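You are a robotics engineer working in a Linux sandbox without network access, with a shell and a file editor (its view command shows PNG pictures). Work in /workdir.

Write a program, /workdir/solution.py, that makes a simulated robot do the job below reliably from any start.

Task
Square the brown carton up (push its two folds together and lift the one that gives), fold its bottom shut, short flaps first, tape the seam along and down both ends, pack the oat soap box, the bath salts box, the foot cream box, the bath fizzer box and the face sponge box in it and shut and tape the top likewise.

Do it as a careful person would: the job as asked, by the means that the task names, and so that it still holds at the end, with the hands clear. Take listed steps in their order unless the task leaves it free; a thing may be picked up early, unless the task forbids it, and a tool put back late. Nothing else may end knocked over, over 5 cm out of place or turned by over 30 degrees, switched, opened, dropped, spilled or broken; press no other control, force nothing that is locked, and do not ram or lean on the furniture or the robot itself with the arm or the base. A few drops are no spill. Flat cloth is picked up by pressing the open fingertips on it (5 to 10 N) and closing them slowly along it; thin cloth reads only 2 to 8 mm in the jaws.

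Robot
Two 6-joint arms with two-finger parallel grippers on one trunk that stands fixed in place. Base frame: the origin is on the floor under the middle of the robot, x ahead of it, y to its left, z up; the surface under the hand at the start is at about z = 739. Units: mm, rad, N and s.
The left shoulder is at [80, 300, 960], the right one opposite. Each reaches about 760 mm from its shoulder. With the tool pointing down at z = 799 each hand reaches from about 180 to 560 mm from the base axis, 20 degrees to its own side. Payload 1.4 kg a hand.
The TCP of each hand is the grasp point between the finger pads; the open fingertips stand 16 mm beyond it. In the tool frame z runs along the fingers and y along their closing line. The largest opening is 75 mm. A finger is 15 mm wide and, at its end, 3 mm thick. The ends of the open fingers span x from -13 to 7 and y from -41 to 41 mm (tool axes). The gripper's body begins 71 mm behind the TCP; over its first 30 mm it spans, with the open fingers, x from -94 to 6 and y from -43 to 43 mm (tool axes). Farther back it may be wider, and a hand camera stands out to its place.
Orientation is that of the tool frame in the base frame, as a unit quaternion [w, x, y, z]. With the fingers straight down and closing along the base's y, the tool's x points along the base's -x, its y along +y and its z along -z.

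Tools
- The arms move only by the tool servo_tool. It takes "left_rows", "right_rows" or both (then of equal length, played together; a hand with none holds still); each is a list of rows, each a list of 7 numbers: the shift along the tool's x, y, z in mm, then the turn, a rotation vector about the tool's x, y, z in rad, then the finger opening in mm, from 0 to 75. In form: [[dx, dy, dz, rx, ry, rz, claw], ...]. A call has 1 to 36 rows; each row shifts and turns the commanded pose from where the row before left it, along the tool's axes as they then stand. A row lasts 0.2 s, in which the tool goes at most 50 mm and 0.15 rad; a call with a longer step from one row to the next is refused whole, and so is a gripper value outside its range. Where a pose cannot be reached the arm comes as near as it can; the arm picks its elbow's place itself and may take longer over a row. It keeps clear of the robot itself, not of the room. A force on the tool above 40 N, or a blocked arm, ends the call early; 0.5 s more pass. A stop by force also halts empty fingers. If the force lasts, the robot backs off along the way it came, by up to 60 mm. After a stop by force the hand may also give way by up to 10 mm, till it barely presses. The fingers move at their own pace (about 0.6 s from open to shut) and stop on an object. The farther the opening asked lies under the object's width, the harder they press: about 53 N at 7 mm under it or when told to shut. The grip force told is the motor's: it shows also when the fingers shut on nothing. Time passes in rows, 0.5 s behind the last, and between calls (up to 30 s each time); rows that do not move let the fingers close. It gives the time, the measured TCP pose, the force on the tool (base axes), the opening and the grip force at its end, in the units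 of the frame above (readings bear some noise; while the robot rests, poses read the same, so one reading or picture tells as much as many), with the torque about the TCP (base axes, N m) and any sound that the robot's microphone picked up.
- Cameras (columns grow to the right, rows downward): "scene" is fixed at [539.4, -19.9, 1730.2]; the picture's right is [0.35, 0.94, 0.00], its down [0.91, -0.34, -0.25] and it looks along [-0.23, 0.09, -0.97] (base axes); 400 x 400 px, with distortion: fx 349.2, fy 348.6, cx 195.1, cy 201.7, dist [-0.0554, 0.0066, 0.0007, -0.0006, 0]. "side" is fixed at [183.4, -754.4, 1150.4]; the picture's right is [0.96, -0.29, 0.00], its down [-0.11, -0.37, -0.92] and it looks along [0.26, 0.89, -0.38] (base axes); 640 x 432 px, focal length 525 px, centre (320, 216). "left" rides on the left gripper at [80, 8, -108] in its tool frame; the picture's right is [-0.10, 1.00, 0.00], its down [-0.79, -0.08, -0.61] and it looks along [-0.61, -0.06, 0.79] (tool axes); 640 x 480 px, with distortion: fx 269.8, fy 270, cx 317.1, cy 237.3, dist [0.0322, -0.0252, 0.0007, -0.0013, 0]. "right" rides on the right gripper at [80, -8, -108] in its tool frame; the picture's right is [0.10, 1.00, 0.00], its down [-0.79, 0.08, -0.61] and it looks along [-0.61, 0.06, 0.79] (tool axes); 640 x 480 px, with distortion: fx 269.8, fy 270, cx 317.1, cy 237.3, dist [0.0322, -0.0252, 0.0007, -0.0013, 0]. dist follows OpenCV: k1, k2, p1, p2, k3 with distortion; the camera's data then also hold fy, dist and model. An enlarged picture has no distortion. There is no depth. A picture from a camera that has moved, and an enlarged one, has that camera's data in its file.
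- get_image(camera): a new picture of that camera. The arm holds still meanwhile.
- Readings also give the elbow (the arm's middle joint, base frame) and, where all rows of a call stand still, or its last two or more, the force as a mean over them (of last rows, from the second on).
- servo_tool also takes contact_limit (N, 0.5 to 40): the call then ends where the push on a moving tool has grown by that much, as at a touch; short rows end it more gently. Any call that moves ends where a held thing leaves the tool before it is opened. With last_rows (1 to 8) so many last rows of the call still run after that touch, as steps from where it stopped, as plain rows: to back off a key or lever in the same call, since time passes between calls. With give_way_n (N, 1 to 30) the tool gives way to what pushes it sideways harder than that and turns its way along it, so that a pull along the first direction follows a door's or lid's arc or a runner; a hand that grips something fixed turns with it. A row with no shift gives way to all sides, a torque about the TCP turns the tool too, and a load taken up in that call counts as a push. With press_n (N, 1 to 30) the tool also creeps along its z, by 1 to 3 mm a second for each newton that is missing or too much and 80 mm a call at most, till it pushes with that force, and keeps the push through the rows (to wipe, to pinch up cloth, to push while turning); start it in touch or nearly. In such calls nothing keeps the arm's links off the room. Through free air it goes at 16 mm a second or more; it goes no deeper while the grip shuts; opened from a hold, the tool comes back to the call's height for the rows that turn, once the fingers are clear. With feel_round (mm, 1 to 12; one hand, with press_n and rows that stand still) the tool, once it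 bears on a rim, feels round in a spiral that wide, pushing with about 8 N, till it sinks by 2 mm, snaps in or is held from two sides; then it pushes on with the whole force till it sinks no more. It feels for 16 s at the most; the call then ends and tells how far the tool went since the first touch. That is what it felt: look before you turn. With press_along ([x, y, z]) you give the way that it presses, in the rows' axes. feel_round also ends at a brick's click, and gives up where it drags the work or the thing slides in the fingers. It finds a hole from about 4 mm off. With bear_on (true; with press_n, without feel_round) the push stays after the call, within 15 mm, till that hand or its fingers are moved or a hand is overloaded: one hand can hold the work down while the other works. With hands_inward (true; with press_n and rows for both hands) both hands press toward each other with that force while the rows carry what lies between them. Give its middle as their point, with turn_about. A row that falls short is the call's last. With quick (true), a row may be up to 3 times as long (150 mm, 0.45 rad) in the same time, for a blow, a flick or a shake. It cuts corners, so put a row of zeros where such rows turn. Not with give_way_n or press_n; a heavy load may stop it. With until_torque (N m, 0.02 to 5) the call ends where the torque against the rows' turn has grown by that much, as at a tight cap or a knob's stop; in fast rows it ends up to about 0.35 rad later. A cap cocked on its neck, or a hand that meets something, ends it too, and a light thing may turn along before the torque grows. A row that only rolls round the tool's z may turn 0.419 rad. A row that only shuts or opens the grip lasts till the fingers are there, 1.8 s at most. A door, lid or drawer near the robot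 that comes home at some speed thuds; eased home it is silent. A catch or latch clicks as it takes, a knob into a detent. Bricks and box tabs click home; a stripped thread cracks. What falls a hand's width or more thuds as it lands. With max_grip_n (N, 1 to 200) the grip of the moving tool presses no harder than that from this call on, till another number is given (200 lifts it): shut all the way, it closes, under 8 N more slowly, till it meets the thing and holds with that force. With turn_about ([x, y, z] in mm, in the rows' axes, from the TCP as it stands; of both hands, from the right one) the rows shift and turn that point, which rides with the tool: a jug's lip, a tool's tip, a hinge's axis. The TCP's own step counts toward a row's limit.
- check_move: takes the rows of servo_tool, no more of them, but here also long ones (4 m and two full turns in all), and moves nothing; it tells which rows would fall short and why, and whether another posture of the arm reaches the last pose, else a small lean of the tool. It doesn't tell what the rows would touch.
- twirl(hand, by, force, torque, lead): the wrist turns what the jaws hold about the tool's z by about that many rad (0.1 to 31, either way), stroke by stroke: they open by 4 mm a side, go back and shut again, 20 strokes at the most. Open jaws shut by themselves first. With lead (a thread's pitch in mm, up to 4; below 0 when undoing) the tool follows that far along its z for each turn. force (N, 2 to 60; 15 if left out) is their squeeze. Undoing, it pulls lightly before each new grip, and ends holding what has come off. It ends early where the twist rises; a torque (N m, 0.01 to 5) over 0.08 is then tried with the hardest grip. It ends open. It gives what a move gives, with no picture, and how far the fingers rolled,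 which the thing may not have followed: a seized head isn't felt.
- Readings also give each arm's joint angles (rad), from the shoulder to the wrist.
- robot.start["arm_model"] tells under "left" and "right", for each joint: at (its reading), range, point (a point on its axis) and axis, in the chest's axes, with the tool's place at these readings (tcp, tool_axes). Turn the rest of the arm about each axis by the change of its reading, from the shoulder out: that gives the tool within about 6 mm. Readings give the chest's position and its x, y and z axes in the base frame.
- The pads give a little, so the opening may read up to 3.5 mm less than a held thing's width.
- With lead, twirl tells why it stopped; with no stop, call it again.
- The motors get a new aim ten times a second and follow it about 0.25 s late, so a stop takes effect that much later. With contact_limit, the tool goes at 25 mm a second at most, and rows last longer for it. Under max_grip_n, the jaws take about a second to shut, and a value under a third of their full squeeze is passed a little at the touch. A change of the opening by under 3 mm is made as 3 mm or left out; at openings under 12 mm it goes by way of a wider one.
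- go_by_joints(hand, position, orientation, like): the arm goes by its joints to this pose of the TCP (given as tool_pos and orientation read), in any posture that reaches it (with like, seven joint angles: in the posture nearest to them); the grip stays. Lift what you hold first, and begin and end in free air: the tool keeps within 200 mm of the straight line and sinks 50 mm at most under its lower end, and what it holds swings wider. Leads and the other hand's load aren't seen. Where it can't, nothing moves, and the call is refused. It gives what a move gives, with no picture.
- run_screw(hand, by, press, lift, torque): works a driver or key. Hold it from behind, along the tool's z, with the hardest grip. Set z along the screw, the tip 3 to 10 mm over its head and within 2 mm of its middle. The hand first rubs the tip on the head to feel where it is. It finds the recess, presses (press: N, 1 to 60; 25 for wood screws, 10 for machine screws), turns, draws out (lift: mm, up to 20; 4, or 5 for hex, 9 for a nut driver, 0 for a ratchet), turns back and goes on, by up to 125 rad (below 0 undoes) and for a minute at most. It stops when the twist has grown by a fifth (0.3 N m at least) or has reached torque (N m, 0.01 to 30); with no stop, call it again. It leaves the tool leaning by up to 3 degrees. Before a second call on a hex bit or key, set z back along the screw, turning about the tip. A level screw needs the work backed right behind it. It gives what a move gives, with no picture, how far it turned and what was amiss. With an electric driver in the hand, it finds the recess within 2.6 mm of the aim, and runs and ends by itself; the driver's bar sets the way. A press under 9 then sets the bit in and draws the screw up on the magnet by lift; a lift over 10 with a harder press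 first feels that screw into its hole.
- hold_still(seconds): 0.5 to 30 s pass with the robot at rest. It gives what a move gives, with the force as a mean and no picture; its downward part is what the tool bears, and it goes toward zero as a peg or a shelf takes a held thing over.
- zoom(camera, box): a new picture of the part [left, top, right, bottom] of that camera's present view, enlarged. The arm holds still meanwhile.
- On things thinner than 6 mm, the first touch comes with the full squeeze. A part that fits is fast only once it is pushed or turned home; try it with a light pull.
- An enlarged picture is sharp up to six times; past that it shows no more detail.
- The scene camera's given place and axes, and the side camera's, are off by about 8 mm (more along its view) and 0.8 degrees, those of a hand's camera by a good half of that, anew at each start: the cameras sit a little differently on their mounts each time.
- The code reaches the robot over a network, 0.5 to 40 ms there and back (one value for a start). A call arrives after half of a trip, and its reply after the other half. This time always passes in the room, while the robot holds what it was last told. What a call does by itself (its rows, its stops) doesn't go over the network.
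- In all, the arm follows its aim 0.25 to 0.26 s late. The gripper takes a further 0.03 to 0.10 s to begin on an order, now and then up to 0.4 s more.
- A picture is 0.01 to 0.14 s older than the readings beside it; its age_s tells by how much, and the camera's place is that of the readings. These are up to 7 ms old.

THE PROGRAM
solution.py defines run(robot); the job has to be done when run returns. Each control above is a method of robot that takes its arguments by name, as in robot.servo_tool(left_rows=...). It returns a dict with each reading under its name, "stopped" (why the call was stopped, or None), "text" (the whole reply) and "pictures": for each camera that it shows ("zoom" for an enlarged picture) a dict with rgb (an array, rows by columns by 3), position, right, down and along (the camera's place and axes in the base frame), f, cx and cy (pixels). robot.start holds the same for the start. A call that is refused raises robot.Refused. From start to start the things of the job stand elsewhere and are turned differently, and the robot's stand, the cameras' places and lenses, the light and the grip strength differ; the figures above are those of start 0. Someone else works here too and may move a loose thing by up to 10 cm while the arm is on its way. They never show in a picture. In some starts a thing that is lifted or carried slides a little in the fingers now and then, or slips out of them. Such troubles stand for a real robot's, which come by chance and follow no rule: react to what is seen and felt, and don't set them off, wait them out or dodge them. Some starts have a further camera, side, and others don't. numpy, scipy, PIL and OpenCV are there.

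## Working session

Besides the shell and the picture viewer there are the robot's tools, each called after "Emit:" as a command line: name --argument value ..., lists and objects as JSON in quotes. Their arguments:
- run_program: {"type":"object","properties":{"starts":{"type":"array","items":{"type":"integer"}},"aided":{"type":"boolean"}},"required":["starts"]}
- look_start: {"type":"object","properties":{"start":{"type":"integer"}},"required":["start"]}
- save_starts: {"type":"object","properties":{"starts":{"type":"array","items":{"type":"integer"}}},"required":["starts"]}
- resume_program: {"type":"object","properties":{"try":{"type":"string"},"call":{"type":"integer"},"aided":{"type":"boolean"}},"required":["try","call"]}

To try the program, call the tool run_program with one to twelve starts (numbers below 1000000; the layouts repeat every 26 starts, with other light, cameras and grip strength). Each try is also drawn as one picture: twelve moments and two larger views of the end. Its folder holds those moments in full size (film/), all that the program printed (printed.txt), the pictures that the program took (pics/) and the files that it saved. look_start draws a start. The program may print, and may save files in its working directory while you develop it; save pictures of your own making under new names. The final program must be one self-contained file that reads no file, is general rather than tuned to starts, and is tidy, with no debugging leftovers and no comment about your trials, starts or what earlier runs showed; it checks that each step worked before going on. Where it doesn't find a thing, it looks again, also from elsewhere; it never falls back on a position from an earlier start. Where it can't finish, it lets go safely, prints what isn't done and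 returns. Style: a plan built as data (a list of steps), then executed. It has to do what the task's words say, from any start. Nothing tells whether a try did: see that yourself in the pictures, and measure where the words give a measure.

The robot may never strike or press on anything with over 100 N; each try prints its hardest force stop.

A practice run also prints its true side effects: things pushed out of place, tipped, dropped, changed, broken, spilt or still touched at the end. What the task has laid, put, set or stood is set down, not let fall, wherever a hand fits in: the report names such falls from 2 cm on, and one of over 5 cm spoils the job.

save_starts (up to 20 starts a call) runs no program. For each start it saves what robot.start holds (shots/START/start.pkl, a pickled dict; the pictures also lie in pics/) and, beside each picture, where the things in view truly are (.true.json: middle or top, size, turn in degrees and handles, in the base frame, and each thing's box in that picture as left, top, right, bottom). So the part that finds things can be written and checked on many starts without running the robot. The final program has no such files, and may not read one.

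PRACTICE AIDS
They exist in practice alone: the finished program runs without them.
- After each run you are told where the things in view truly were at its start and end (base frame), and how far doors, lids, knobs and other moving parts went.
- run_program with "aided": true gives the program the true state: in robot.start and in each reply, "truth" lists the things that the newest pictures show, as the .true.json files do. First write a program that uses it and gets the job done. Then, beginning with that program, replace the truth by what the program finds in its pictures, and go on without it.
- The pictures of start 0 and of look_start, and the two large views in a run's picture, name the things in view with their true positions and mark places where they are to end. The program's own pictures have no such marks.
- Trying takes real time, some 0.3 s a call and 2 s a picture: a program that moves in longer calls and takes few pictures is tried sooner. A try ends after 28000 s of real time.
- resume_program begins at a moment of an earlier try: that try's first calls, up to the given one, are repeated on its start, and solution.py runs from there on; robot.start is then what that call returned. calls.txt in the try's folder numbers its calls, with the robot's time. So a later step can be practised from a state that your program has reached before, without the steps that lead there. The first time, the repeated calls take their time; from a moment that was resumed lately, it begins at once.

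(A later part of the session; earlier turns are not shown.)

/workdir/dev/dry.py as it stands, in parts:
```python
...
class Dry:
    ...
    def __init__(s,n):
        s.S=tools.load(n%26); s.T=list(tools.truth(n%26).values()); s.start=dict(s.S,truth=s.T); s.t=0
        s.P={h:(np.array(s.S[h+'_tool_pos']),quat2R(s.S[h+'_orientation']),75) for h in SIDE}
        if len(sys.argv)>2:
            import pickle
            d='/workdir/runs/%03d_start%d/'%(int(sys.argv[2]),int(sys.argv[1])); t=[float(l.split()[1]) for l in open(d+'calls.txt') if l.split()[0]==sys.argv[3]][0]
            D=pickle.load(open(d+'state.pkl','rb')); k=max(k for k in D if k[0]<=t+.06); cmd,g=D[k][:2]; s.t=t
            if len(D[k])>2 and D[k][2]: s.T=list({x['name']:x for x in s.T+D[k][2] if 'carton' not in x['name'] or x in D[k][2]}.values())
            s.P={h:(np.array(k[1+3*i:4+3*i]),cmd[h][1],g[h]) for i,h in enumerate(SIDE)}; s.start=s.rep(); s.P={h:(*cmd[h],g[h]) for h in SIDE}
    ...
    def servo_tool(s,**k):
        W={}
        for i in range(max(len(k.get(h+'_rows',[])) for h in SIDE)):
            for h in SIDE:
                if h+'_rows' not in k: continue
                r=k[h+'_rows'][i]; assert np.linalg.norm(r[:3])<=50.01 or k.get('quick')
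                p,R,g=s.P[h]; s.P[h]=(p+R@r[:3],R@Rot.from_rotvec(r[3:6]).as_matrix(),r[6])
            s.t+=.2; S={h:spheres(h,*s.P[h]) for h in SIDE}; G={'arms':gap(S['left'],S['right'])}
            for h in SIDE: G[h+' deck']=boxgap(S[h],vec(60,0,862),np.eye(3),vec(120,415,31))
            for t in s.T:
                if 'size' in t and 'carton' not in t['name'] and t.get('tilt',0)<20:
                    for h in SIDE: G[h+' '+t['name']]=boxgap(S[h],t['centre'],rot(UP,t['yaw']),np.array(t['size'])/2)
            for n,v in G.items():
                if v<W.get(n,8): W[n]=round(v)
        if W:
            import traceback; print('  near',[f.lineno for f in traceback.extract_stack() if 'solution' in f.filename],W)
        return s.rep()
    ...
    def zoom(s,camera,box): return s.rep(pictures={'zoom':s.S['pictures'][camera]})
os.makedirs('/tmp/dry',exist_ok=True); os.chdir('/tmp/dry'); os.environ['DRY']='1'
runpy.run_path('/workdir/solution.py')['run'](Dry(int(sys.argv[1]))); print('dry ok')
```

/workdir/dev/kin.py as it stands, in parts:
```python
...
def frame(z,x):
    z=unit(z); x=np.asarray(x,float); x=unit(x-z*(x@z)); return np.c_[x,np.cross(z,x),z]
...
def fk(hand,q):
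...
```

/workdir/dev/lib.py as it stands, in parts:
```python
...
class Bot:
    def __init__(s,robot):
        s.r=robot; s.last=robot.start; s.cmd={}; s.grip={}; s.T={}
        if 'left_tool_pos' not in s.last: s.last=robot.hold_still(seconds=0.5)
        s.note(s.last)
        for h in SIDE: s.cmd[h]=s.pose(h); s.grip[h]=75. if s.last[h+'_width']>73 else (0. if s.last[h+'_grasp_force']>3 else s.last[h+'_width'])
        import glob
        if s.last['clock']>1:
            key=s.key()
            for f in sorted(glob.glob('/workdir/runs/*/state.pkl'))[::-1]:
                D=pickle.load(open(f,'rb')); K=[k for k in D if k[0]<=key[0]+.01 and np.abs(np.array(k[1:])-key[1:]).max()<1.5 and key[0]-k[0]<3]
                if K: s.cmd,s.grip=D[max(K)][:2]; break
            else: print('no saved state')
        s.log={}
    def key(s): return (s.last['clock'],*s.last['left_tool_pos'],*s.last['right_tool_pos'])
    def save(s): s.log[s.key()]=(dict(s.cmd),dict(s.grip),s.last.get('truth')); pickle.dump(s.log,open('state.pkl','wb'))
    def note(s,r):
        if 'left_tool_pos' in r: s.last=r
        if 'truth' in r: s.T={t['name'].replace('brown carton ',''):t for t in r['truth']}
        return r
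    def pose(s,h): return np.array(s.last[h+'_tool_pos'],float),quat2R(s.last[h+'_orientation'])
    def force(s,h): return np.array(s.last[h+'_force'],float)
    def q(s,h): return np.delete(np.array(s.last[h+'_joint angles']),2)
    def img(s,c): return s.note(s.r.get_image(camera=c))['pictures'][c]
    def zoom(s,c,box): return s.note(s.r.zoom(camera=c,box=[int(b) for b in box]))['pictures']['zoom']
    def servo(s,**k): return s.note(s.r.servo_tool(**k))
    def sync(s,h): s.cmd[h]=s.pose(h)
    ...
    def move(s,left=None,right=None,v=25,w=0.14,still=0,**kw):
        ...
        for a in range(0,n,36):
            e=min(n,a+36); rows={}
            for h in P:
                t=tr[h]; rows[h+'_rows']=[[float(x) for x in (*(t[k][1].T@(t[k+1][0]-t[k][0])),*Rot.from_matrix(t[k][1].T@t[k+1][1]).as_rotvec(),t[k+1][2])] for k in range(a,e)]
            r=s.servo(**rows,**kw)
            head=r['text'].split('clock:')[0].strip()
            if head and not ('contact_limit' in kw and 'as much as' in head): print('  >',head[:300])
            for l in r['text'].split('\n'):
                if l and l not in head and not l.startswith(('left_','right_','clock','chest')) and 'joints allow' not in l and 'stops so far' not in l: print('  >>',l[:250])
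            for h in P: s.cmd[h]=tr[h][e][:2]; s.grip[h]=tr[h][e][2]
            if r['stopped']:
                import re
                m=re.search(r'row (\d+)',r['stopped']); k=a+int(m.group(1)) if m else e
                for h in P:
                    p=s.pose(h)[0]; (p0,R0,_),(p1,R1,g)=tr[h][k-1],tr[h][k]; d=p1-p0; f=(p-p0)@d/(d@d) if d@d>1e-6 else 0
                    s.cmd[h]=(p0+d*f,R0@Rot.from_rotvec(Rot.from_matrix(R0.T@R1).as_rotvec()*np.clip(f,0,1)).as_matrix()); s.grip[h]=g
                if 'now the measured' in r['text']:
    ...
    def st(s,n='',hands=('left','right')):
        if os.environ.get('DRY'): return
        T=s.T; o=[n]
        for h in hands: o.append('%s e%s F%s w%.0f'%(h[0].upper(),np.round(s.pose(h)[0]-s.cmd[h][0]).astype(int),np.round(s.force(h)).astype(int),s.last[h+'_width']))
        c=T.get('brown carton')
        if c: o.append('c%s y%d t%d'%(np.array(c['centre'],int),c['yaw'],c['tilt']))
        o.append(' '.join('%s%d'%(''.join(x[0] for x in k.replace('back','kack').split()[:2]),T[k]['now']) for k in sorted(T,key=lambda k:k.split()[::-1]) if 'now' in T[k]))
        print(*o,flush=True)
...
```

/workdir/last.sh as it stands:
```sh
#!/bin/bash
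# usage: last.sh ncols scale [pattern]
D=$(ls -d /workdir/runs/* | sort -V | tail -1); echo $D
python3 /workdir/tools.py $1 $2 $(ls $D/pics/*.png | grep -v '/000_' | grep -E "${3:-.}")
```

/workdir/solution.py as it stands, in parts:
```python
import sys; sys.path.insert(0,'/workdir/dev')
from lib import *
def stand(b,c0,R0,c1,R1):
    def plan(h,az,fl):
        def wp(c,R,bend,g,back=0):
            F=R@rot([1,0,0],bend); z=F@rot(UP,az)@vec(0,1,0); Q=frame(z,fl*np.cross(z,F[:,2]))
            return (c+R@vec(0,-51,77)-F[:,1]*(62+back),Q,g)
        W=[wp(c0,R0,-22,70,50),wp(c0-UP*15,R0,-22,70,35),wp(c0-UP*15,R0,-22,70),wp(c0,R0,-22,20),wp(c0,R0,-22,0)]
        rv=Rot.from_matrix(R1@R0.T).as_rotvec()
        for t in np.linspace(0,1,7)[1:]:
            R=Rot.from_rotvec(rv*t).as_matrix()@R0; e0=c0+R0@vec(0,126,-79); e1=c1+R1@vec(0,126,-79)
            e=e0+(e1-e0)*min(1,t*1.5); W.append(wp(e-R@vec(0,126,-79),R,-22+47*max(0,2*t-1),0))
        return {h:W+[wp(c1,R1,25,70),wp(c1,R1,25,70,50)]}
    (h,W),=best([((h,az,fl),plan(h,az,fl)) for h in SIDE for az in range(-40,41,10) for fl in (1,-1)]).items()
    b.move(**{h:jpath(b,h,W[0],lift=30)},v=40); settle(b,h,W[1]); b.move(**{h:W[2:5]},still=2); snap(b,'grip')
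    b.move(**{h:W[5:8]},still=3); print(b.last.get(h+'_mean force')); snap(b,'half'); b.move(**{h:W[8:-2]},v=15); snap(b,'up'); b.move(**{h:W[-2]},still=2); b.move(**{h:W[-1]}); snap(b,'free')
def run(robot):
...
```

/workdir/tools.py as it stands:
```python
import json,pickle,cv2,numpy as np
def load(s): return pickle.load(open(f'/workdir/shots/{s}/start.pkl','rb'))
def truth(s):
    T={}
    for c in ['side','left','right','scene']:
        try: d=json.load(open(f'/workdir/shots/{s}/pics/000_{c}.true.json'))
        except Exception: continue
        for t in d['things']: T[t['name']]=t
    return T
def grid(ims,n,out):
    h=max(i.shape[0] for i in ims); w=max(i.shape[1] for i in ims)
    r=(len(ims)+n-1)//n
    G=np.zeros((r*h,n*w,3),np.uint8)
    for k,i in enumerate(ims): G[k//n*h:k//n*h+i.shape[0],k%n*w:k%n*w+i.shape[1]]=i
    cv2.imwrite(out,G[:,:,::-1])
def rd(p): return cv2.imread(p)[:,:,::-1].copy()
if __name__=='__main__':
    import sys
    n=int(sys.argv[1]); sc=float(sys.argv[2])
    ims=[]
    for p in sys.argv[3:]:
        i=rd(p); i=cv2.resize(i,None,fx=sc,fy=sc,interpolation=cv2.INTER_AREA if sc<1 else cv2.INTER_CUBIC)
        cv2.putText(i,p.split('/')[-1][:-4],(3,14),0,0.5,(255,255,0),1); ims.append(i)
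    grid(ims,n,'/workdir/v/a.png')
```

View /workdir/v/a.png

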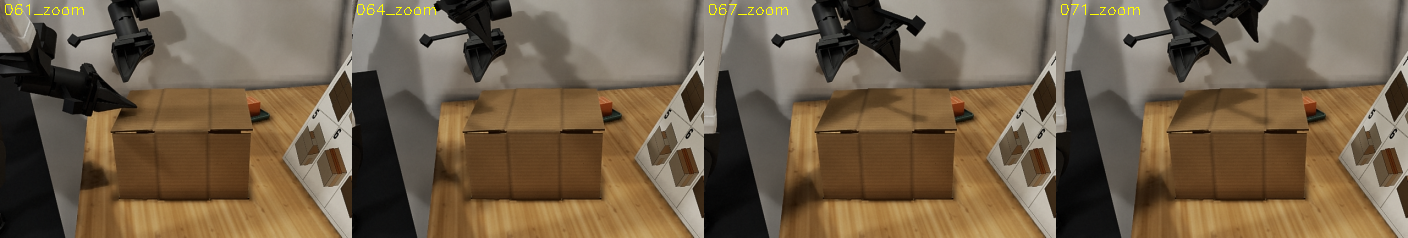

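```bash
mkdir -p /workdir/src && cd /workdir && cat > src/a_geometry.py <<'EOF'
import itertools
from collections import namedtuple

import cv2
import numpy as np
from scipy import ndimage, optimize
from scipy.spatial.transform import Rotation

# ---------------------------------------------------------------- geometry

EX, EY, UP = np.eye(3)
ZERO = np.zeros(3)
SIDE = {"left": 1, "right": -1}
OTHER = {"left": "right", "right": "left"}


class Failed(Exception):
    """A step did not reach its goal."""


def vec(*parts):
    return np.array(parts, float)


def norm(v):
    return np.linalg.norm(v, axis=-1)


def unit(v):
    v = np.asarray(v, float)
    return v / norm(v)[..., None]


def cos(degrees):
    return np.cos(np.radians(degrees))


def sin(degrees):
    return np.sin(np.radians(degrees))


def heading(v):
    return np.degrees(np.arctan2(v[1], v[0]))


def wrap(degrees, period=360):
    return (degrees + period / 2) % period - period / 2


def turn(axis, degrees):
    return Rotation.from_rotvec(unit(axis) * np.radians(degrees)).as_matrix()


def turn_vector(R):
    return Rotation.from_matrix(R).as_rotvec()


def axes(z, x):
    """The frame with this z whose x lies nearest to the given one."""
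    z = unit(z)
    x = unit(x - z * np.dot(x, z))
    return np.column_stack([x, np.cross(z, x), z])


class Pose:
    def __init__(self, p=ZERO, R=np.eye(3)):
        self.p, self.R = np.array(p, float), R

    def __matmul__(self, other):
        if isinstance(other, Pose):
            return Pose(self.p + self.R @ other.p, self.R @ other.R)
        return self.p + np.asarray(other, float) @ self.R.T

    def __add__(self, shift):
        return Pose(self.p + shift, self.R)

    def inverse(self):
        return Pose(-self.R.T @ self.p, self.R.T)

    def toward(self, other, share):
        step = Rotation.from_rotvec(turn_vector(self.R.T @ other.R) * share)
        return Pose(self.p + (other.p - self.p) * share, self.R @ step.as_matrix())

    def back(self, distance):
        return self + -distance * self.R[:, 2]


Block = namedtuple("Block", "pose half")


def block_gap(balls, block):
    """Least distance from balls (..., n, 4) to a block."""
    d = np.abs((balls[..., :3] - block.pose.p) @ block.pose.R) - block.half
    return (norm(np.maximum(d, 0)) + np.minimum(d.max(-1), 0) - balls[..., 3]).min(-1)


def ball_gap(a, b):
    p, q = a[..., :3], b[..., :3]
    square = (p * p).sum(-1)[..., None] + (q * q).sum(-1)[..., None, :]
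    square = square - 2 * p @ np.swapaxes(q, -1, -2)
    return (np.sqrt(np.abs(square)) - a[..., None, 3] - b[..., None, :, 3]).min((-1, -2))


# ---------------------------------------------------------------- arm model

SHOULDER = vec(60, 300, 960)
UPPER_ARM, FOREARM, WRIST_LINK, ELBOW_BEND = 264, 252.2, 74, 0.24
WRIST_TO_TCP = vec(44, 0, 166.3)
TIP = vec(0, 0, 16)
JOINT_LOW = vec(-2.58, -1.535, 0.035, -1.535, 0.035, -2.059)
JOINT_HIGH = vec(3.02, 2.059, 3.054, 1.535, 3.106, 2.059)
JOINT_STIFFNESS = vec(80, 80, 80, 10, 10, 10) * 1000
ROBOT_BLOCKS = [Block(Pose((60, 0, 862)), vec(120, 415, 31)),
                Block(Pose((0, 0, 1300)), vec(45, 45, 420))]


def forward(hand, q):
    """Tool places, tool axes and link points for joint angles (..., 6)."""
    q = np.asarray(q, float)[..., None]
    s = -SIDE[hand]
    ahead = np.cos(q[..., 0, :]) * EX + s * np.sin(q[..., 0, :]) * EY
    across = np.cos(q[..., 0, :]) * EY - s * np.sin(q[..., 0, :]) * EX

    def along(angle):
        return ahead * np.cos(angle) + UP * np.sin(angle)

    a1 = np.pi / 2 - q[..., 1, :]
    a2 = a1 - q[..., 2, :] + ELBOW_BEND
    a3 = a2 - q[..., 3, :] - ELBOW_BEND
    shoulder = SHOULDER * (1, -s, 1) + 20 * ahead
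    elbow = shoulder + UPPER_ARM * along(a1)
    pitch = elbow + FOREARM * along(a2)
    link, out = along(a3), along(a3 + np.pi / 2)
    wrist = pitch + WRIST_LINK * link
    yaw, roll = q[..., 4, :] - np.pi / 2, q[..., 5, :]
    z = link * np.cos(yaw) - s * across * np.sin(yaw)
    side = across * np.cos(yaw) + s * link * np.sin(yaw)
    x = -out * np.cos(roll) + s * side * np.sin(roll)
    y = side * np.cos(roll) + s * out * np.sin(roll)
    R = np.stack([x, y, z], -1)
    return wrist + R @ WRIST_TO_TCP, R, (shoulder, elbow, pitch, wrist, along(a2 + np.pi / 2), out)


def tool_pose(hand, q):
    return Pose(*forward(hand, q)[:2])


def joints(hand, pose):
    """Joint angles for a tool pose, and how far (rad) they are from any limit."""
    s = -SIDE[hand]
    v = pose @ -WRIST_TO_TCP - SHOULDER * (1, -s, 1)
    swing = np.arctan2(v[1], v[0])
    ahead = vec(np.cos(swing), np.sin(swing), 0)
    x, y, z = pose.R.T
    a3 = np.arctan2(z[2], z @ ahead)
    a3 -= 2 * np.pi * (a3 > 2)
    out = UP * np.cos(a3) - ahead * np.sin(a3)
    yaw = np.arcsin(np.clip(s * (z[0] * ahead[1] - z[1] * ahead[0]), -1, 1))
    far, high = v @ ahead - 20 - WRIST_LINK * np.cos(a3), v[2] - WRIST_LINK * np.sin(a3)
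    span = np.hypot(far, high)
    bend = (span ** 2 - UPPER_ARM ** 2 - FOREARM ** 2) / (2 * UPPER_ARM * FOREARM)
    bend = np.arccos(np.clip(bend, -1, 1))
    a1 = np.arctan2(high, far) + np.arctan2(FOREARM * np.sin(bend),
                                            UPPER_ARM + FOREARM * np.cos(bend))
    q = vec(s * swing, np.pi / 2 - a1, bend + ELBOW_BEND, a1 - bend - a3 - ELBOW_BEND,
            np.pi / 2 + yaw, np.arctan2(s * (y @ out), -(x @ out)))
    return q, min((q - JOINT_LOW).min(), (JOINT_HIGH - q).min(), (512 - span) / 150)


def joint_torque(hand, q, point, force):
    """Joint torques (N mm) that put out a force at a point given in the tool frame."""
    p, R, _ = forward(hand, q + 1e-5 * np.eye(7, 6, -1))
    places = p + R @ point
    return (places[1:] - places[0]) @ force / 1e-5


def hand_balls(hand, grip):
    """Balls (x, y, z, radius) that fill the gripper and its camera, in the tool frame."""
    balls = [(-44, 0, z, 31) for z in (-100, -125, -150, -175)] + [(-85, 0, -105, 14)]
    balls += [(x, y, -84, 14) for x in (-82, -57, -32, -6) for y in (-30, 0, 30)]
    balls += [(x, SIDE[hand] * x / 10, 0.12 * x - 122, 7) for x in (0, 15, 30, 45, 60)]
    balls += [(86, 8 * SIDE[hand], -116, 16)]
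    finger = [(0, 14, 2), (0, 6, 3), (-3, -4, 4), (-2, -15, 5), (-14, -15, 5), (-2, -30, 7),
              (-18, -30, 7), (-30, -32, 6), (-3, -46, 9), (-25, -46, 9), (-48, -48, 8),
              (-5, -62, 11), (-30, -62, 11), (-55, -62, 10), (-80, -63, 9)]
    balls += [(x, s * (grip / 2 + r), z, r) for s in (-1, 1) for x, z, r in finger]
    return np.array(balls, float)


def arm_balls(hand, q, carried):
    """Balls of the whole arm at joint angles (n, 6), with those that the tool carries."""
    p, R, (shoulder, elbow, pitch, wrist, over, out) = forward(hand, q)
    links = [(shoulder + (elbow - shoulder) * t, 40) for t in np.linspace(0.3, 1, 5)]
    links += [(elbow + (pitch - elbow) * t + 55 * (1 - t) * over, 36) for t in np.linspace(0, 1, 8)]
    links += [(wrist + 45 * out, 30), (wrist + 68 * out, 31),
              (pitch + (wrist - pitch) / 3 + 25 * out, 28)]
    centres = np.concatenate([p[:, None] + carried[:, :3] @ np.swapaxes(R, 1, 2),
                              np.stack([c for c, _ in links], 1)], 1)
    radii = np.concatenate([carried[:, 3], [r for _, r in links]])
    return np.dstack([centres, np.broadcast_to(radii, centres.shape[:2])])
EOF
cat > src/b_motion.py <<'EOF'
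from a_geometry import *

# ---------------------------------------------------------------- motion

Aim = namedtuple("Aim", "pose grip force", defaults=(None, ZERO))
Aim.__doc__ = "A tool pose with the finger opening and the force to put on the work there."
Load = namedtuple("Load", "balls weight centre contact")
NO_LOAD = Load(np.zeros((0, 4)), 0, ZERO, TIP)


def tip_at(point, R):
    return Pose(point - R @ TIP, R)


class Arm:
    def __init__(self, hand, pose, grip):
        self.hand = hand
        self.aim = Aim(pose, grip)
        self.command = pose
        self.load = NO_LOAD

    def yielding(self, aim):
        """The command under which the soft joints come to rest at the aim."""
        q = joints(self.hand, aim.pose)[0]
        torque = joint_torque(self.hand, q, self.load.contact, aim.force)
        torque += joint_torque(self.hand, q, self.load.centre, UP * self.load.weight)
        return tool_pose(self.hand, np.clip(q + torque / JOINT_STIFFNESS, JOINT_LOW, JOINT_HIGH))

    def balls(self, q, grip=None):
        grip = self.aim.grip if grip is None else grip
        carried = np.vstack([hand_balls(self.hand, grip), self.load.balls])
        return arm_balls(self.hand, np.atleast_2d(q), carried)

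    def joints(self):
        return joints(self.hand, self.aim.pose)[0]


class Rig:
    """The robot, its last readings and the blocks that its arms keep clear of."""

    def __init__(self, robot):
        self.robot = robot
        self.reading = robot.start
        self.arms = {h: Arm(h, self.pose(h), min(75, self.width(h))) for h in SIDE}
        self.blocks = {}
        self.random = np.random.default_rng(0)

    def pose(self, hand):
        w, x, y, z = self.reading[hand + "_orientation"]
        return Pose(self.reading[hand + "_tool_pos"], Rotation.from_quat([x, y, z, w]).as_matrix())

    def width(self, hand):
        return self.reading[hand + "_width"]

    def force(self, hand):
        return vec(*self.reading.get(hand + "_mean force", self.reading[hand + "_force"]))

    def wait(self, seconds):
        self.reading = self.robot.hold_still(seconds=seconds)

    def move(self, paths, speed=25, rest=0):
        """Lead the hands through lists of aims, together, at so many mm a row."""
        paths = {h: [p] if isinstance(p, Aim) else p for h, p in paths.items()}
        tracks = {h: [self.arms[h].aim] for h in paths}
        for i in range(max(map(len, paths.values()))):
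            legs, count = {}, 1
            for h, path in paths.items():
                a, b = tracks[h][-1], path[min(i, len(path) - 1)]
                legs[h] = a, b
                contact = self.arms[h].load.contact
                count = max(count, norm(b.pose.p - a.pose.p) / speed, norm(b.force - a.force) / 4,
                            norm(b.pose @ contact - a.pose @ contact) / speed,
                            norm(turn_vector(a.pose.R.T @ b.pose.R)) / min(0.13, speed / 150))
            count = int(np.ceil(count - 1e-6))
            for h, (a, b) in legs.items():
                pivot = Pose(self.arms[h].load.contact)
                tracks[h] += [Aim((a.pose @ pivot).toward(b.pose @ pivot, t) @ pivot.inverse(),
                                  a.grip if b.grip is None else b.grip,
                                  a.force + (b.force - a.force) * t)
                              for t in np.arange(1, count + 1) / count]
        steps = [{h: track[k] for h, track in tracks.items()}
                 for k in range(1, len(tracks[next(iter(tracks))]))]
        self.play(steps + steps[-1:] * rest)

    def play(self, steps):
        rows = {h: [] for h in steps[0]}
        for step in steps:
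            commands = {h: self.arms[h].yielding(aim) for h, aim in step.items()}
            jumps = [self.arms[h].command.inverse() @ c for h, c in commands.items()]
            count = 1 + int(max(max(norm(j.p) / 49, norm(turn_vector(j.R)) / 0.147) for j in jumps))
            for h, aim in step.items():
                arm = self.arms[h]
                first = arm.command
                for t in np.arange(1, count + 1) / count:
                    command = first.toward(commands[h], t)
                    row = arm.command.inverse() @ command
                    rows[h].append([float(v) for v in (*row.p, *turn_vector(row.R), aim.grip)])
                    arm.command, arm.aim = command, aim
        for k in range(0, len(next(iter(rows.values()))), 36):
            self.reading = self.robot.servo_tool(**{h + "_rows": r[k:k + 36] for h, r in rows.items()})
            if self.reading["stopped"]:
                for h, arm in self.arms.items():
                    arm.command = self.pose(h)
                    arm.aim = Aim(arm.command, 0 if arm.load.weight else min(75, self.width(h)))
                raise Failed("a move was stopped: %s" % self.reading["stopped"])

    def shift(self, hand, by, **options):
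        aim = self.arms[hand].aim
        self.move({hand: Aim(aim.pose + by, aim.grip)}, **options)

    def grip(self, hand, opening):
        self.move({hand: self.arms[hand].aim._replace(grip=opening)})

    def gaps(self, hand, q, grip=None, ignore=()):
        """Clearance (mm) of the arm at each of the joint angles."""
        balls = self.arms[hand].balls(q, grip)
        blocks = ROBOT_BLOCKS + [b for name, b in self.blocks.items() if name not in ignore]
        gaps = [block_gap(balls, block) for block in blocks]
        if "other arm" not in ignore:
            other = self.arms[OTHER[hand]]
            gaps.append(ball_gap(balls, other.balls(other.joints())) - 10)
        return np.min(gaps, 0)

    def ease(self, paths, ignore=(), beat=-np.inf):
        """How easily the paths can be followed; below zero they cannot."""
        score, angles = 1, {}
        for h, path in paths.items():
            angles[h] = []
            for aim in path:
                q, margin = joints(h, aim.pose)
                score = min(score, margin - 0.05)
                if score <= beat:
                    return score
                angles[h].append(q)
        grips = {h: max(a.grip or 0 for a in path) for h, path in paths.items()}
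        if len(paths) == 2:
            ignore = (*ignore, "other arm")
            left, right = (self.arms[h].balls(angles[h], grips[h]) for h in SIDE)
            score = min(score, (ball_gap(left, right).min() - 10) / 60)
        for h in paths:
            score = min(score, self.gaps(h, angles[h], grips[h], ignore).min() / 60)
        return score

    def choose(self, make, options, ignore=()):
        """The easiest of the paths that make(*option) gives: (ease, option, paths)."""
        best = (-np.inf, None, None)
        for option in options:
            paths = make(*option)
            score = self.ease(paths, ignore, best[0])
            if score > best[0]:
                best = (score, option, paths)
        return best

    def route(self, hand, goal, grip, ignore):
        """Joint angles that lead from the arm's aim to the goal through free air."""
        first = self.arms[hand].joints()
        ends = np.array([first, goal])
        weight = vec(450, 450, 400, 250, 200, 130) + 150 * bool(self.arms[hand].load.weight > 3)
        end_gaps = self.gaps(hand, ends, grip, ignore)

        def free(a, b, room):
            q = np.linspace(a, b, int(norm((b - a) * weight) / 20) + 2)
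            away = norm((q[:, None] - ends) * weight)
            needed = np.minimum(room, (end_gaps - 3 + 0.1 * away).min(1))
            return all((self.gaps(hand, q[k::3], grip, ignore) >= needed[k::3]).all()
                       for k in (1, 0, 2)[:len(q)])

        def length(way):
            return norm(np.diff(way, axis=0) * weight).sum()

        low, high = JOINT_LOW + vec(.2, .8, .5, .1, .25, .1), JOINT_HIGH - vec(.2, .2, .1, .1, .25, .1)
        for room, spread in ((35, 0.5), (25, 0.8), (15, 1.2), (8, 1.2)):
            ways = [ends]
            for _ in range(300):
                size = spread * self.random.uniform(0.2, 1)
                common = self.random.normal(0, size, 6)
                shares = [(0.5,), (0.1, 0.9), (0, 1), (0.1,), (0.9,)][self.random.integers(5)]
                vias = [first + (goal - first) * t + common + self.random.normal(0, size / 3, 6)
                        for t in shares]
                ways.append(np.array([first, *np.clip(vias, low, high), goal]))
            for way in sorted(ways, key=length):
                if all(free(a, b, room) for a, b in zip(way, way[1:])):
                    return way
        raise Failed("no free way for the %s arm" % hand)

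    def travel(self, hand, aim, ignore=(), speed=40):
        """Go to an aim round everything known."""
        grip = self.arms[hand].aim.grip if aim.grip is None else aim.grip
        way = self.route(hand, joints(hand, aim.pose)[0], grip, ignore)
        path = []
        for a, b in zip(way, way[1:]):
            line = np.linspace(a, b, 9)
            p, R, _ = forward(hand, line)
            rows = max(norm(np.diff(p + R @ self.arms[hand].load.contact, axis=0)).max() / speed,
                       norm(np.diff(p, axis=0)).max() / speed,
                       norm(turn_vector(np.swapaxes(R[:-1], 1, 2) @ R[1:])).max() / 0.125,
                       np.abs(b - a).max() / 8 / 0.2) * 8.4
            path += [Aim(tool_pose(hand, q), grip) for q in np.linspace(a, b, int(rows) + 2)[1:]]
            path.append(path[-1])
        self.move({hand: path}, speed)
EOF
cat > dev/dbg.py <<'EOF'
import sys,os,glob,pickle,time; sys.path[:0]=['/workdir/src','/workdir/dev']
from b_motion import *
from lib import carton as _carton, proj as _proj, cams
np.set_printoptions(precision=1,suppress=True,linewidth=170)
DRY=bool(os.environ.get('DRY'))
class Spy:
    """wraps the robot: keeps truth, reports odd texts, saves state for resuming"""
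    def __init__(s,robot):
        s._r=robot; s.Refused=robot.Refused; s.T={}; s.keep=None; s.log={}; s.start=robot.start
        if 'left_tool_pos' not in s.start: s.start=robot.hold_still(seconds=.5)
        s._note(s.start); s.last=s.start
    def _note(s,r):
        if 'truth' in r: s.T={t['name'].replace('brown carton ',''):t for t in r['truth']}
    @staticmethod
    def key(r): return (r['clock'],*r['left_tool_pos'],*r['right_tool_pos'])
    def saved(s):
        if DRY: return s._r.saved
        key=s.key(s.start)
        if key[0]<1: return None
        for f in sorted(glob.glob('/workdir/runs/*/state2.pkl'))[::-1]:
            D=pickle.load(open(f,'rb')); K=[k for k in D if -.01<=key[0]-k[0]<3 and np.abs(np.array(k[1:])-key[1:]).max()<1.5]
            if K: return pickle.loads(D[max(K)][0])
        print('no saved state')
    def save(s):
        if s.keep and not DRY: s.log[s.key(s.last)]=(pickle.dumps(s.keep()),s.T); pickle.dump(s.log,open('state2.pkl','wb'))
    def __getattr__(s,n):
        f=getattr(s._r,n)
        def g(**k):
            r=f(**k); s._note(r)
            if 'left_tool_pos' in r: s.last=r
            if n=='servo_tool':
                for l in r['text'].split('\n'):
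                    if l and not l.startswith(('left_','right_','clock','chest')) and 'joints allow' not in l and 'stops so far' not in l: print('  >>',l[:250])
            s.save(); return r
        return g
def rig_of(robot):
    spy=Spy(robot); rig=Rig(spy); st=spy.saved(); rig.mem={}
    if st: rig.arms,rig.blocks,rig.mem=st
    spy.keep=lambda:(rig.arms,rig.blocks,rig.mem)
    if DRY: robot.rig=rig
    return rig
def st(rig,n='',hands=SIDE):
    if DRY: return
    T=rig.robot.T; o=[n]
    for h in hands: o.append('%s e%s F%s w%.0f'%(h[0].upper(),np.round(rig.pose(h)@rig.arms[h].load.contact-rig.arms[h].aim.pose@rig.arms[h].load.contact).astype(int),np.round(rig.force(h)).astype(int),rig.width(h)))
    try:
        c,th=true_carton(rig); o.append('c%s u%d w%d th%d'%(np.round(c.p).astype(int),heading(c.R[:,0]),np.degrees(np.arcsin(c.R[2,1])),th))
    except Exception: pass
    o.append(' '.join('%s%d'%(''.join(x[0] for x in k.replace('back','kack').split()[:2]),round(T[k]['now'])) for k in sorted(T,key=lambda k:k.split()[::-1]) if 'flap' in k and abs(T[k]['now'])>1))
    print(*o,flush=True)
def true_carton(rig):
    c,R,th,o=_carton(rig.robot.T); return Pose(c,R),th
def snap(rig,n,box=(130,60,430,350),hands=SIDE):
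    T={}
    if box: rig.robot.zoom(camera='side',box=list(box)); T=rig.robot.T
    rig.robot.get_image(camera='scene'); rig.robot.T={**T,**rig.robot.T}; rig.robot.save(); st(rig,n,hands)
def true_blocks(rig,T,table):
    rig.blocks['table']=Block(Pose((900,0,table-50)),vec(750,1200,50))
    for k,t in T.items():
        if 'size' in t and 'centre' in t and 'carton' not in k: rig.blocks[k]=Block(Pose(t['centre'],turn(UP,t['yaw'])),np.array(t['size'])/2)
EOF
cat > dev/dry2.py <<'EOF'
import sys,os; os.environ['DRY']='1'; sys.path[:0]=['/workdir/dev','/workdir','/workdir/src']
from dbg import *
import tools,runpy,traceback
class Refused(Exception): pass
class Dry:
    Refused=Refused
    def __init__(s,n):
        s.S=tools.load(n%26); s.T=list(tools.truth(n%26).values()); s.start=dict(s.S,truth=s.T); s.t=0; s.saved=None; s.rig=None
        if len(sys.argv)>2:
            d='/workdir/runs/%03d_start%d/'%(int(sys.argv[2]),int(sys.argv[1])); t=[float(l.split()[1]) for l in open(d+'calls.txt') if l.split()[0]==sys.argv[3]][0]
            if os.path.exists(d+'state2.pkl'):
                D=pickle.load(open(d+'state2.pkl','rb')); k=max(k for k in D if k[0]<=t+.06); s.saved=pickle.loads(D[k][0]); s.T=list(D[k][1].values())
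                s.start=dict(s.S,truth=s.T)
            else:
                D=pickle.load(open(d+'state.pkl','rb')); k=max(k for k in D if k[0]<=t+.06); cmd,g,T=D[k]; s.T=T or s.T
                s.saved=({h:Arm(h,Pose(*cmd[h]),g[h]) for h in SIDE},{},{}); s.start=dict(s.S,truth=s.T)
    def rep(s,**k):
        r=dict(s.S,text='clock:',truth=s.T,pictures={},clock=s.t,stopped=None); r.update(k)
        for h,a in s.rig.arms.items():
            q=Rotation.from_matrix(a.aim.pose.R).as_quat(); r[h+'_tool_pos']=list(a.aim.pose.p); r[h+'_orientation']=[q[3],*q[:3]]; r[h+'_width']=max(a.aim.grip,22 if a.load.weight>3 else 3); r[h+'_force']=list(-a.aim.force)
        return r
    def servo_tool(s,**k):
        s.t+=.2*max(len(v) for v in k.values())+.5
        for h,a in s.rig.arms.items():
            m=joints(h,a.aim.pose)[1]; m2=joints(h,a.command)[1]; g=s.rig.gaps(h,a.joints(),ignore=('carton',))[0]
            if h+'_rows' in k and (min(m,m2)<.01 or g<3): print('  !',h,[f.lineno for f in traceback.extract_stack() if 'solution' in f.filename or '/src/' in f.filename and 'motion' not in f.filename],'margin %.2f %.2f gap %d'%(m,m2,g))
        return s.rep()
    def hold_still(s,seconds): return s.rep()
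    def get_image(s,camera): return s.rep(pictures={camera:s.S['pictures'][camera]})
    def zoom(s,camera,box): return s.rep(pictures={'zoom':s.S['pictures'][camera]})
os.makedirs('/tmp/dry',exist_ok=True); os.chdir('/tmp/dry'); t=time.time(); R=Dry(int(sys.argv[1]))
runpy.run_path('/workdir/solution.py')['run'](R); print('dry ok: cpu %.1f robot %.0f s'%(time.time()-t,R.t))
EOF
python3 - <<'EOF'
import sys; sys.path[:0]=['/workdir/dev','/workdir/src']
import kin, a_geometry as g, numpy as np
r=np.random.default_rng(1)
for h in ('left','right'):
  for i in range(3):
    q=np.array([.3,.5,1.5,.3,1.5,0])+r.normal(0,.4,6); p,R,_=kin.fk(h,q); P=g.tool_pose(h,q)
    print(np.abs(p-P.p).max(),np.abs(R-P.R).max(),np.abs(g.joints(h,P)[0]-q).max())
EOF
```

```text
1.4210854715202004e-14 4.85722573273506e-17 3.885780586188048e-16
0.0 1.1102230246251565e-16 2.220446049250313e-16
0.0 3.3306690738754696e-16 8.881784197001252e-16
5.684341886080802e-14 2.220446049250313e-16 1.2212453270876722e-15
5.684341886080802e-14 2.220446049250313e-16 1.5543122344752192e-15
1.4210854715202004e-14 1.1102230246251565e-16 2.7755575615628914e-16
```

```bash
cd /workdir && cat > dev/acts.py <<'EOF'
from dbg import *
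import tools
DOWN=axes(-UP,-EX)
def park(rig,h): rig.travel(h,Aim(Pose((300,330*SIDE[h],960),turn(EY,-15)@DOWN),0))
def stand(rig,first,last):
    def make(h,az,fl):
        def aim(c,bend,g,back=0):
            F=c.R@turn(EX,bend); z=F@turn(UP,az)@EY
            return Aim(Pose(c@(0,-51,77)-F[:,1]*(62+back),axes(z,fl*np.cross(z,F[:,2]))),g)
        W=[aim(first+-UP*15,-22,70,45),aim(first+-UP*15,-22,70),aim(first,-22,20),aim(first,-22,0)]
        e=Pose((0,126,-79))
        for t in np.linspace(0,1,7)[1:]:
            c=Pose((first@e).toward(last@e,min(1,1.5*t)).p,first.toward(last,t).R)@e.inverse()
            W.append(aim(c,-22+47*max(0,2*t-1),0))
        return {h:W+[aim(last,25,70),aim(last,25,70,50)]}
    rig.blocks['carton']=Block(first,vec(116,126,79))
    s,o,P=rig.choose(make,itertools.product(SIDE,range(-40,41,10),(1,-1)),['carton','other arm']); print(s,o)
    (h,W),=P.items()
    park(rig,OTHER[h]); rig.travel(h,W[0]); snap(rig,'pre'); rig.move({h:W[1:4]},rest=2); snap(rig,'grip')
    rig.move({h:W[4:7]},rest=3); snap(rig,'half'); rig.move({h:W[7:-2]},15); snap(rig,'up'); rig.move({h:W[-2]},rest=2); rig.move({h:W[-1]})
    rig.blocks['carton']=Block(last,vec(116,126,79)); snap(rig,'free')
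def start4(rig):
    rig.blocks['table']=Block(Pose((900,0,686)),vec(750,1200,50))
    rig.blocks['gifts']=Block(Pose((620,175,760)),vec(145,100,24)); rig.blocks['board']=Block(Pose((720,-200,850)),vec(60,200,120))
    rig.blocks['gun']=Block(Pose((450,-540,770)),vec(170,85,34))
EOF
cat > solution.py <<'EOF'
import sys; sys.path.insert(0,'/workdir/dev')
from acts import *
def run(robot):
    rig=rig_of(robot); start4(rig); snap(rig,'s',None); c,th=true_carton(rig)
    stand(rig,c,Pose((400,-60,736+126),turn(UP,10)@c.R@turn(EX,-90)))
EOF
python3 dev/dry2.py 4 26 42
```

```text
0.2883676442306119 ('right', 10, 1)
dry ok: cpu 0.3 robot 18 s
```

Emit:
resume_program --try "026_start4" --call 42 --aided true

```text
start 4: the program crashed; ended at 43 s after 0 calls; force stops 0; side effects: none; picture: runs/031_start4/film.png
truly, at the start (base frame, mm): brown carton middle [420.0, -104.0, 738.0], turned -93.0 degrees; oat soap box middle [530.0, 124.0, 759.0], turned 3.0 degrees; brown carton inside top [375.0, -101.0, 815.0], turned -93.0 degrees; bath salts box middle [524.0, 213.0, 762.0], turned 8.0 degrees; foot cream box middle [625.0, 177.0, 759.0], turned -83.0 degrees; bath fizzer box middle [709.0, 139.0, 763.0], turned -89.0 degrees; face sponge box middle [699.0, 228.0, 758.0], turned -80.0 degrees; brown carton left bottom flap middle [337.0, -64.0, 745.0], turned to 0.0 degrees (shut 90.0, open 0.0); brown carton front bottom flap middle [331.0, -99.0, 738.0], turned to 0.0 degrees (shut 90.0, open 0.0); brown carton left wall middle [422.0, -69.0, 745.0], turned to 2.0 degrees (shut 90.0, open 0.0); brown carton back bottom flap middle [322.0, -248.0, 747.0], turned to 0.0 degrees (shut 90.0, open 0.0); brown carton back wall middle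 [411.0, -254.0, 747.0], turned to 178.0 degrees (shut 90.0, open 0.0); brown carton right bottom flap middle [324.0, -283.0, 741.0], turned to -0.0 degrees (shut 90.0, open 0.0); brown carton left top flap middle [507.0, -74.0, 745.0], turned to 0.0 degrees (shut 90.0, open 0.0); brown carton front top flap middle [508.0, -109.0, 738.0], turned to 0.0 degrees (shut 90.0, open 0.0); brown carton right wall middle [409.0, -289.0, 741.0], turned to 2.0 degrees (shut 90.0, open 0.0)
truly, at the end (base frame, mm): brown carton middle [436.0, -88.0, 738.0], turned -100.0 degrees; oat soap box middle [530.0, 124.0, 759.0], turned 3.0 degrees; bath salts box middle [524.0, 213.0, 762.0], turned 8.0 degrees; foot cream box middle [625.0, 177.0, 759.0], turned -83.0 degrees; bath fizzer box middle [709.0, 139.0, 763.0], turned -89.0 degrees; face sponge box middle [699.0, 228.0, 758.0], turned -80.0 degrees; brown carton right wall middle [416.0, -204.0, 815.0], turned to 85.2 degrees (shut 90.0, open 0.0); brown carton left bottom flap middle [371.0, 31.0, 815.0], turned to 0.0 degrees (shut 90.0, open 0.0); brown carton right bottom flap middle [333.0, -189.0, 815.0], turned to -0.0 degrees (shut 90.0, open 0.0); brown carton back wall middle [434.0, -100.0, 891.0], turned to 94.8 degrees (shut 90.0, open 0.0); brown carton back bottom flap middle [347.0, -85.0, 891.0], turned to 0.0 degrees (shut 90.0, open 0.0); brown carton left wall middle [454.0, 17.0, 815.0], turned to 85.2 degrees (shut 90.0, open 0.0); brown carton right top flap middle [500.0, -218.0, 815.0], turned to -0.0 degrees (shut 90.0, open 0.0); brown carton back top flap middle [522.0, -115.0, 891.0], turned to 0.0 degrees (shut 90.0, open 0.0); brown carton left top flap middle [538.0, 2.0, 815.0], turned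 to 0.0 degrees (shut 90.0, open 0.0); brown carton front bottom flap middle [349.0, -73.0, 738.0], turned to 0.0 degrees (shut 90.0, open 0.0)
truly, parts that move: brown carton left bottom flap turns from 90 (shut) to 0 (open) degrees: 0 at the start, 0 to 0 on the way, 0 at the end; brown carton front bottom flap turns from 90 (shut) to 0 (open) degrees: 0 at the start, 0 to 0 on the way, 0 at the end; brown carton left wall turns from 90 (shut) to 0 (open) degrees: 2 at the start, 2 to 85.2 on the way, 85.2 at the end; brown carton back bottom flap turns from 90 (shut) to 0 (open) degrees: 0 at the start, 0 to 0 on the way, 0 at the end; brown carton back wall turns from 90 (shut) to 0 (open) degrees: 178 at the start, 94.8 to 178 on the way, 94.8 at the end; brown carton right bottom flap turns from 90 (shut) to 0 (open) degrees: -0 at the start, -0 to -0 on the way, -0 at the end; brown carton left top flap turns from 90 (shut) to 0 (open) degrees: 0 at the start, 0 to 0 on the way, 0 at the end; brown carton front top flap turns from 90 (shut) to 0 (open) degrees: 0 at the start, 0 to 0 on the way, 0 at the end
Traceback (most recent call last):
  File "solution.py", line 2, in <module>
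    from acts import *
  File "/workdir/dev/acts.py", line 2, in <module>
    import tools
ModuleNotFoundError: No module named 'tools'
```

```bash
cd /workdir && ./last.sh 5 0.5 'zoom'; tail -1 runs/031_start4/calls.txt
```

```text
/workdir/runs/031_start4
42 42.7 s get_imageTraceback (most recent call last):
  File "/workdir/tools.py", line 24, in <module>
    grid(ims,n,'/workdir/v/a.png')
    ~~~~^^^^^^^^^^^^^^^^^^^^^^^^^^
  File "/workdir/tools.py", line 11, in grid
    h=max(i.shape[0] for i in ims); w=max(i.shape[1] for i in ims)
ValueError: max() iterable argument is empty
```

View /workdir/v/a.png

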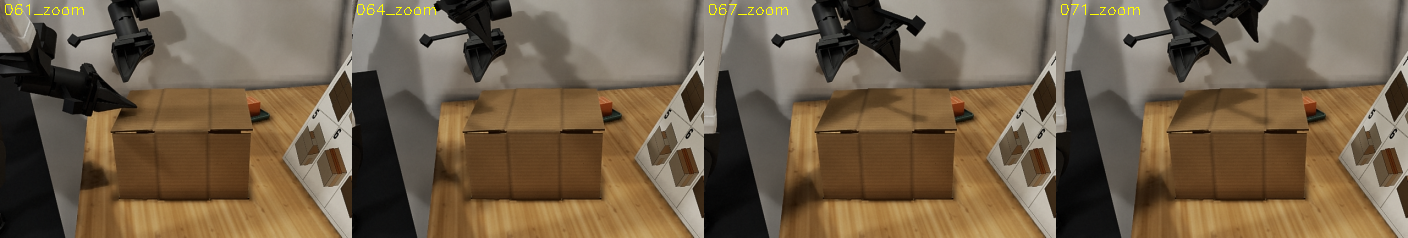

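```bash
cd /workdir && sed -i '/^import tools/d' dev/acts.py && cat >> dev/acts.py <<'EOF'
def top_frame(c):
    x=c.R[:,0]*np.sign(c.R[:,0]@vec(-.5,1,0)); return Pose(c.p+51*c.R[:,1]*np.sign(c.R[2,1]),axes(UP,x))
def short_flaps(rig,top,r=58):
    def make(h,l0,f0,l1,f1,roll):
        s=SIDE[h]; W=[]
        for a in (-20,0,25,50,75,100,120,140):
            t=np.clip(a/120,0,1); l,f=l0+(l1-l0)*t,f0+(f1-f0)*t
            R=top.R@axes(vec(-s*np.tan(np.radians(l)),-np.tan(np.radians(f)),-1),turn(UP,roll)@EX*s)
            W.append(Aim(tip_at(top@(s*(112-r*sin(a)+5*cos(a)),0,-4+r*cos(a)+3*sin(a)),R),0,top.R@vec(-s*cos(a),0,-sin(a))*np.clip(a/25,0,2.5)))
        return {h:W}
    for s in (1,-1): rig.blocks['long%d'%s]=Block(top@Pose((0,s*77,-50)),vec(110,2,126))
    P={}
    for h in SIDE:
        s,o,W=rig.choose(make,itertools.product([h],(20,35,50),(0,15,30),(-10,0,15),(0,12),(0,45,-45,180,135,-135)),['carton','other arm']); print(s,o); P.update(W)
    print(rig.ease(P,['carton']))
    for s in (1,-1): del rig.blocks['long%d'%s]
    for h in SIDE: rig.travel(h,P[h][0])
    for a,b in ((1,3),(3,4),(4,6),(6,8)):
        rig.move({h:P[h][a:b] for h in SIDE},10,rest=2); snap(rig,b)
    rig.move({h:P[h][-2:2:-1] for h in SIDE},15); snap(rig,'back')
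    return P
EOF
cat > solution.py <<'EOF'
import sys; sys.path.insert(0,'/workdir/dev')
from acts import *
def run(robot):
    rig=rig_of(robot); start4(rig); snap(rig,'s',None); c,th=true_carton(rig)
    goal=Pose((400,-60,736+126),turn(UP,10)@c.R@turn(EX,-90))
    stand(rig,c,goal)
    c=goal if DRY else true_carton(rig)[0]
    if abs(c.R[2,1])>.98: short_flaps(rig,top_frame(c))
EOF
python3 dev/dry2.py 4 26 42
```

```text
0.2883676442306119 ('right', 10, 1)
0.32454195142458087 ('left', 20, 30, 15, 0, 0)
0.4635754754711379 ('right', 20, 15, 15, 0, 0)
-0.5172120694621485
  ! left [8] margin 0.95 0.95 gap -13
  ! left [8] margin 0.42 0.43 gap -31
  ! right [8] margin 0.55 0.54 gap -31
  ! left [8] margin 0.46 0.47 gap -2
  ! right [8] margin 0.61 0.59 gap -2
dry ok: cpu 1.0 robot 33 s
```

```bash
cd /workdir && python3 - <<'EOF'
s=open('dev/acts.py').read()
a=s.index("    P={}\n    for h in SIDE:"); e=s.index("    for s in (1,-1): del")
s=s[:a]+"""    s,o,P=rig.choose(lambda *o:{**make('left',*o),**make('right',*o)},itertools.product((20,35,50),(0,15,30),(0,15,30,45),(0,12),(0,30,-30,60,90,120,150,180)),['carton']); print(s,o)
"""+s[e:]
s=s.replace("turn(UP,roll)@EX*s)","turn(UP,roll*s)@EX*s)")
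open('dev/acts.py','w').write(s)
EOF
python3 dev/dry2.py 4 26 42
```

```text
0.2883676442306119 ('right', 10, 1)
0.4601355951639203 (20, 15, 45, 0, 0)
  ! left [8] margin 0.64 0.64 gap -9
dry ok: cpu 1.6 robot 33 s
```

```bash
cd /workdir && sed -i 's/(0,15,30,45),(0,12)/(0,15,30,37),(0,12)/' dev/acts.py && python3 dev/dry2.py 4 26 42
```

```text
0.2883676442306119 ('right', 10, 1)
0.45620605307113565 (35, 15, 37, 0, 0)
dry ok: cpu 1.7 robot 34 s
```

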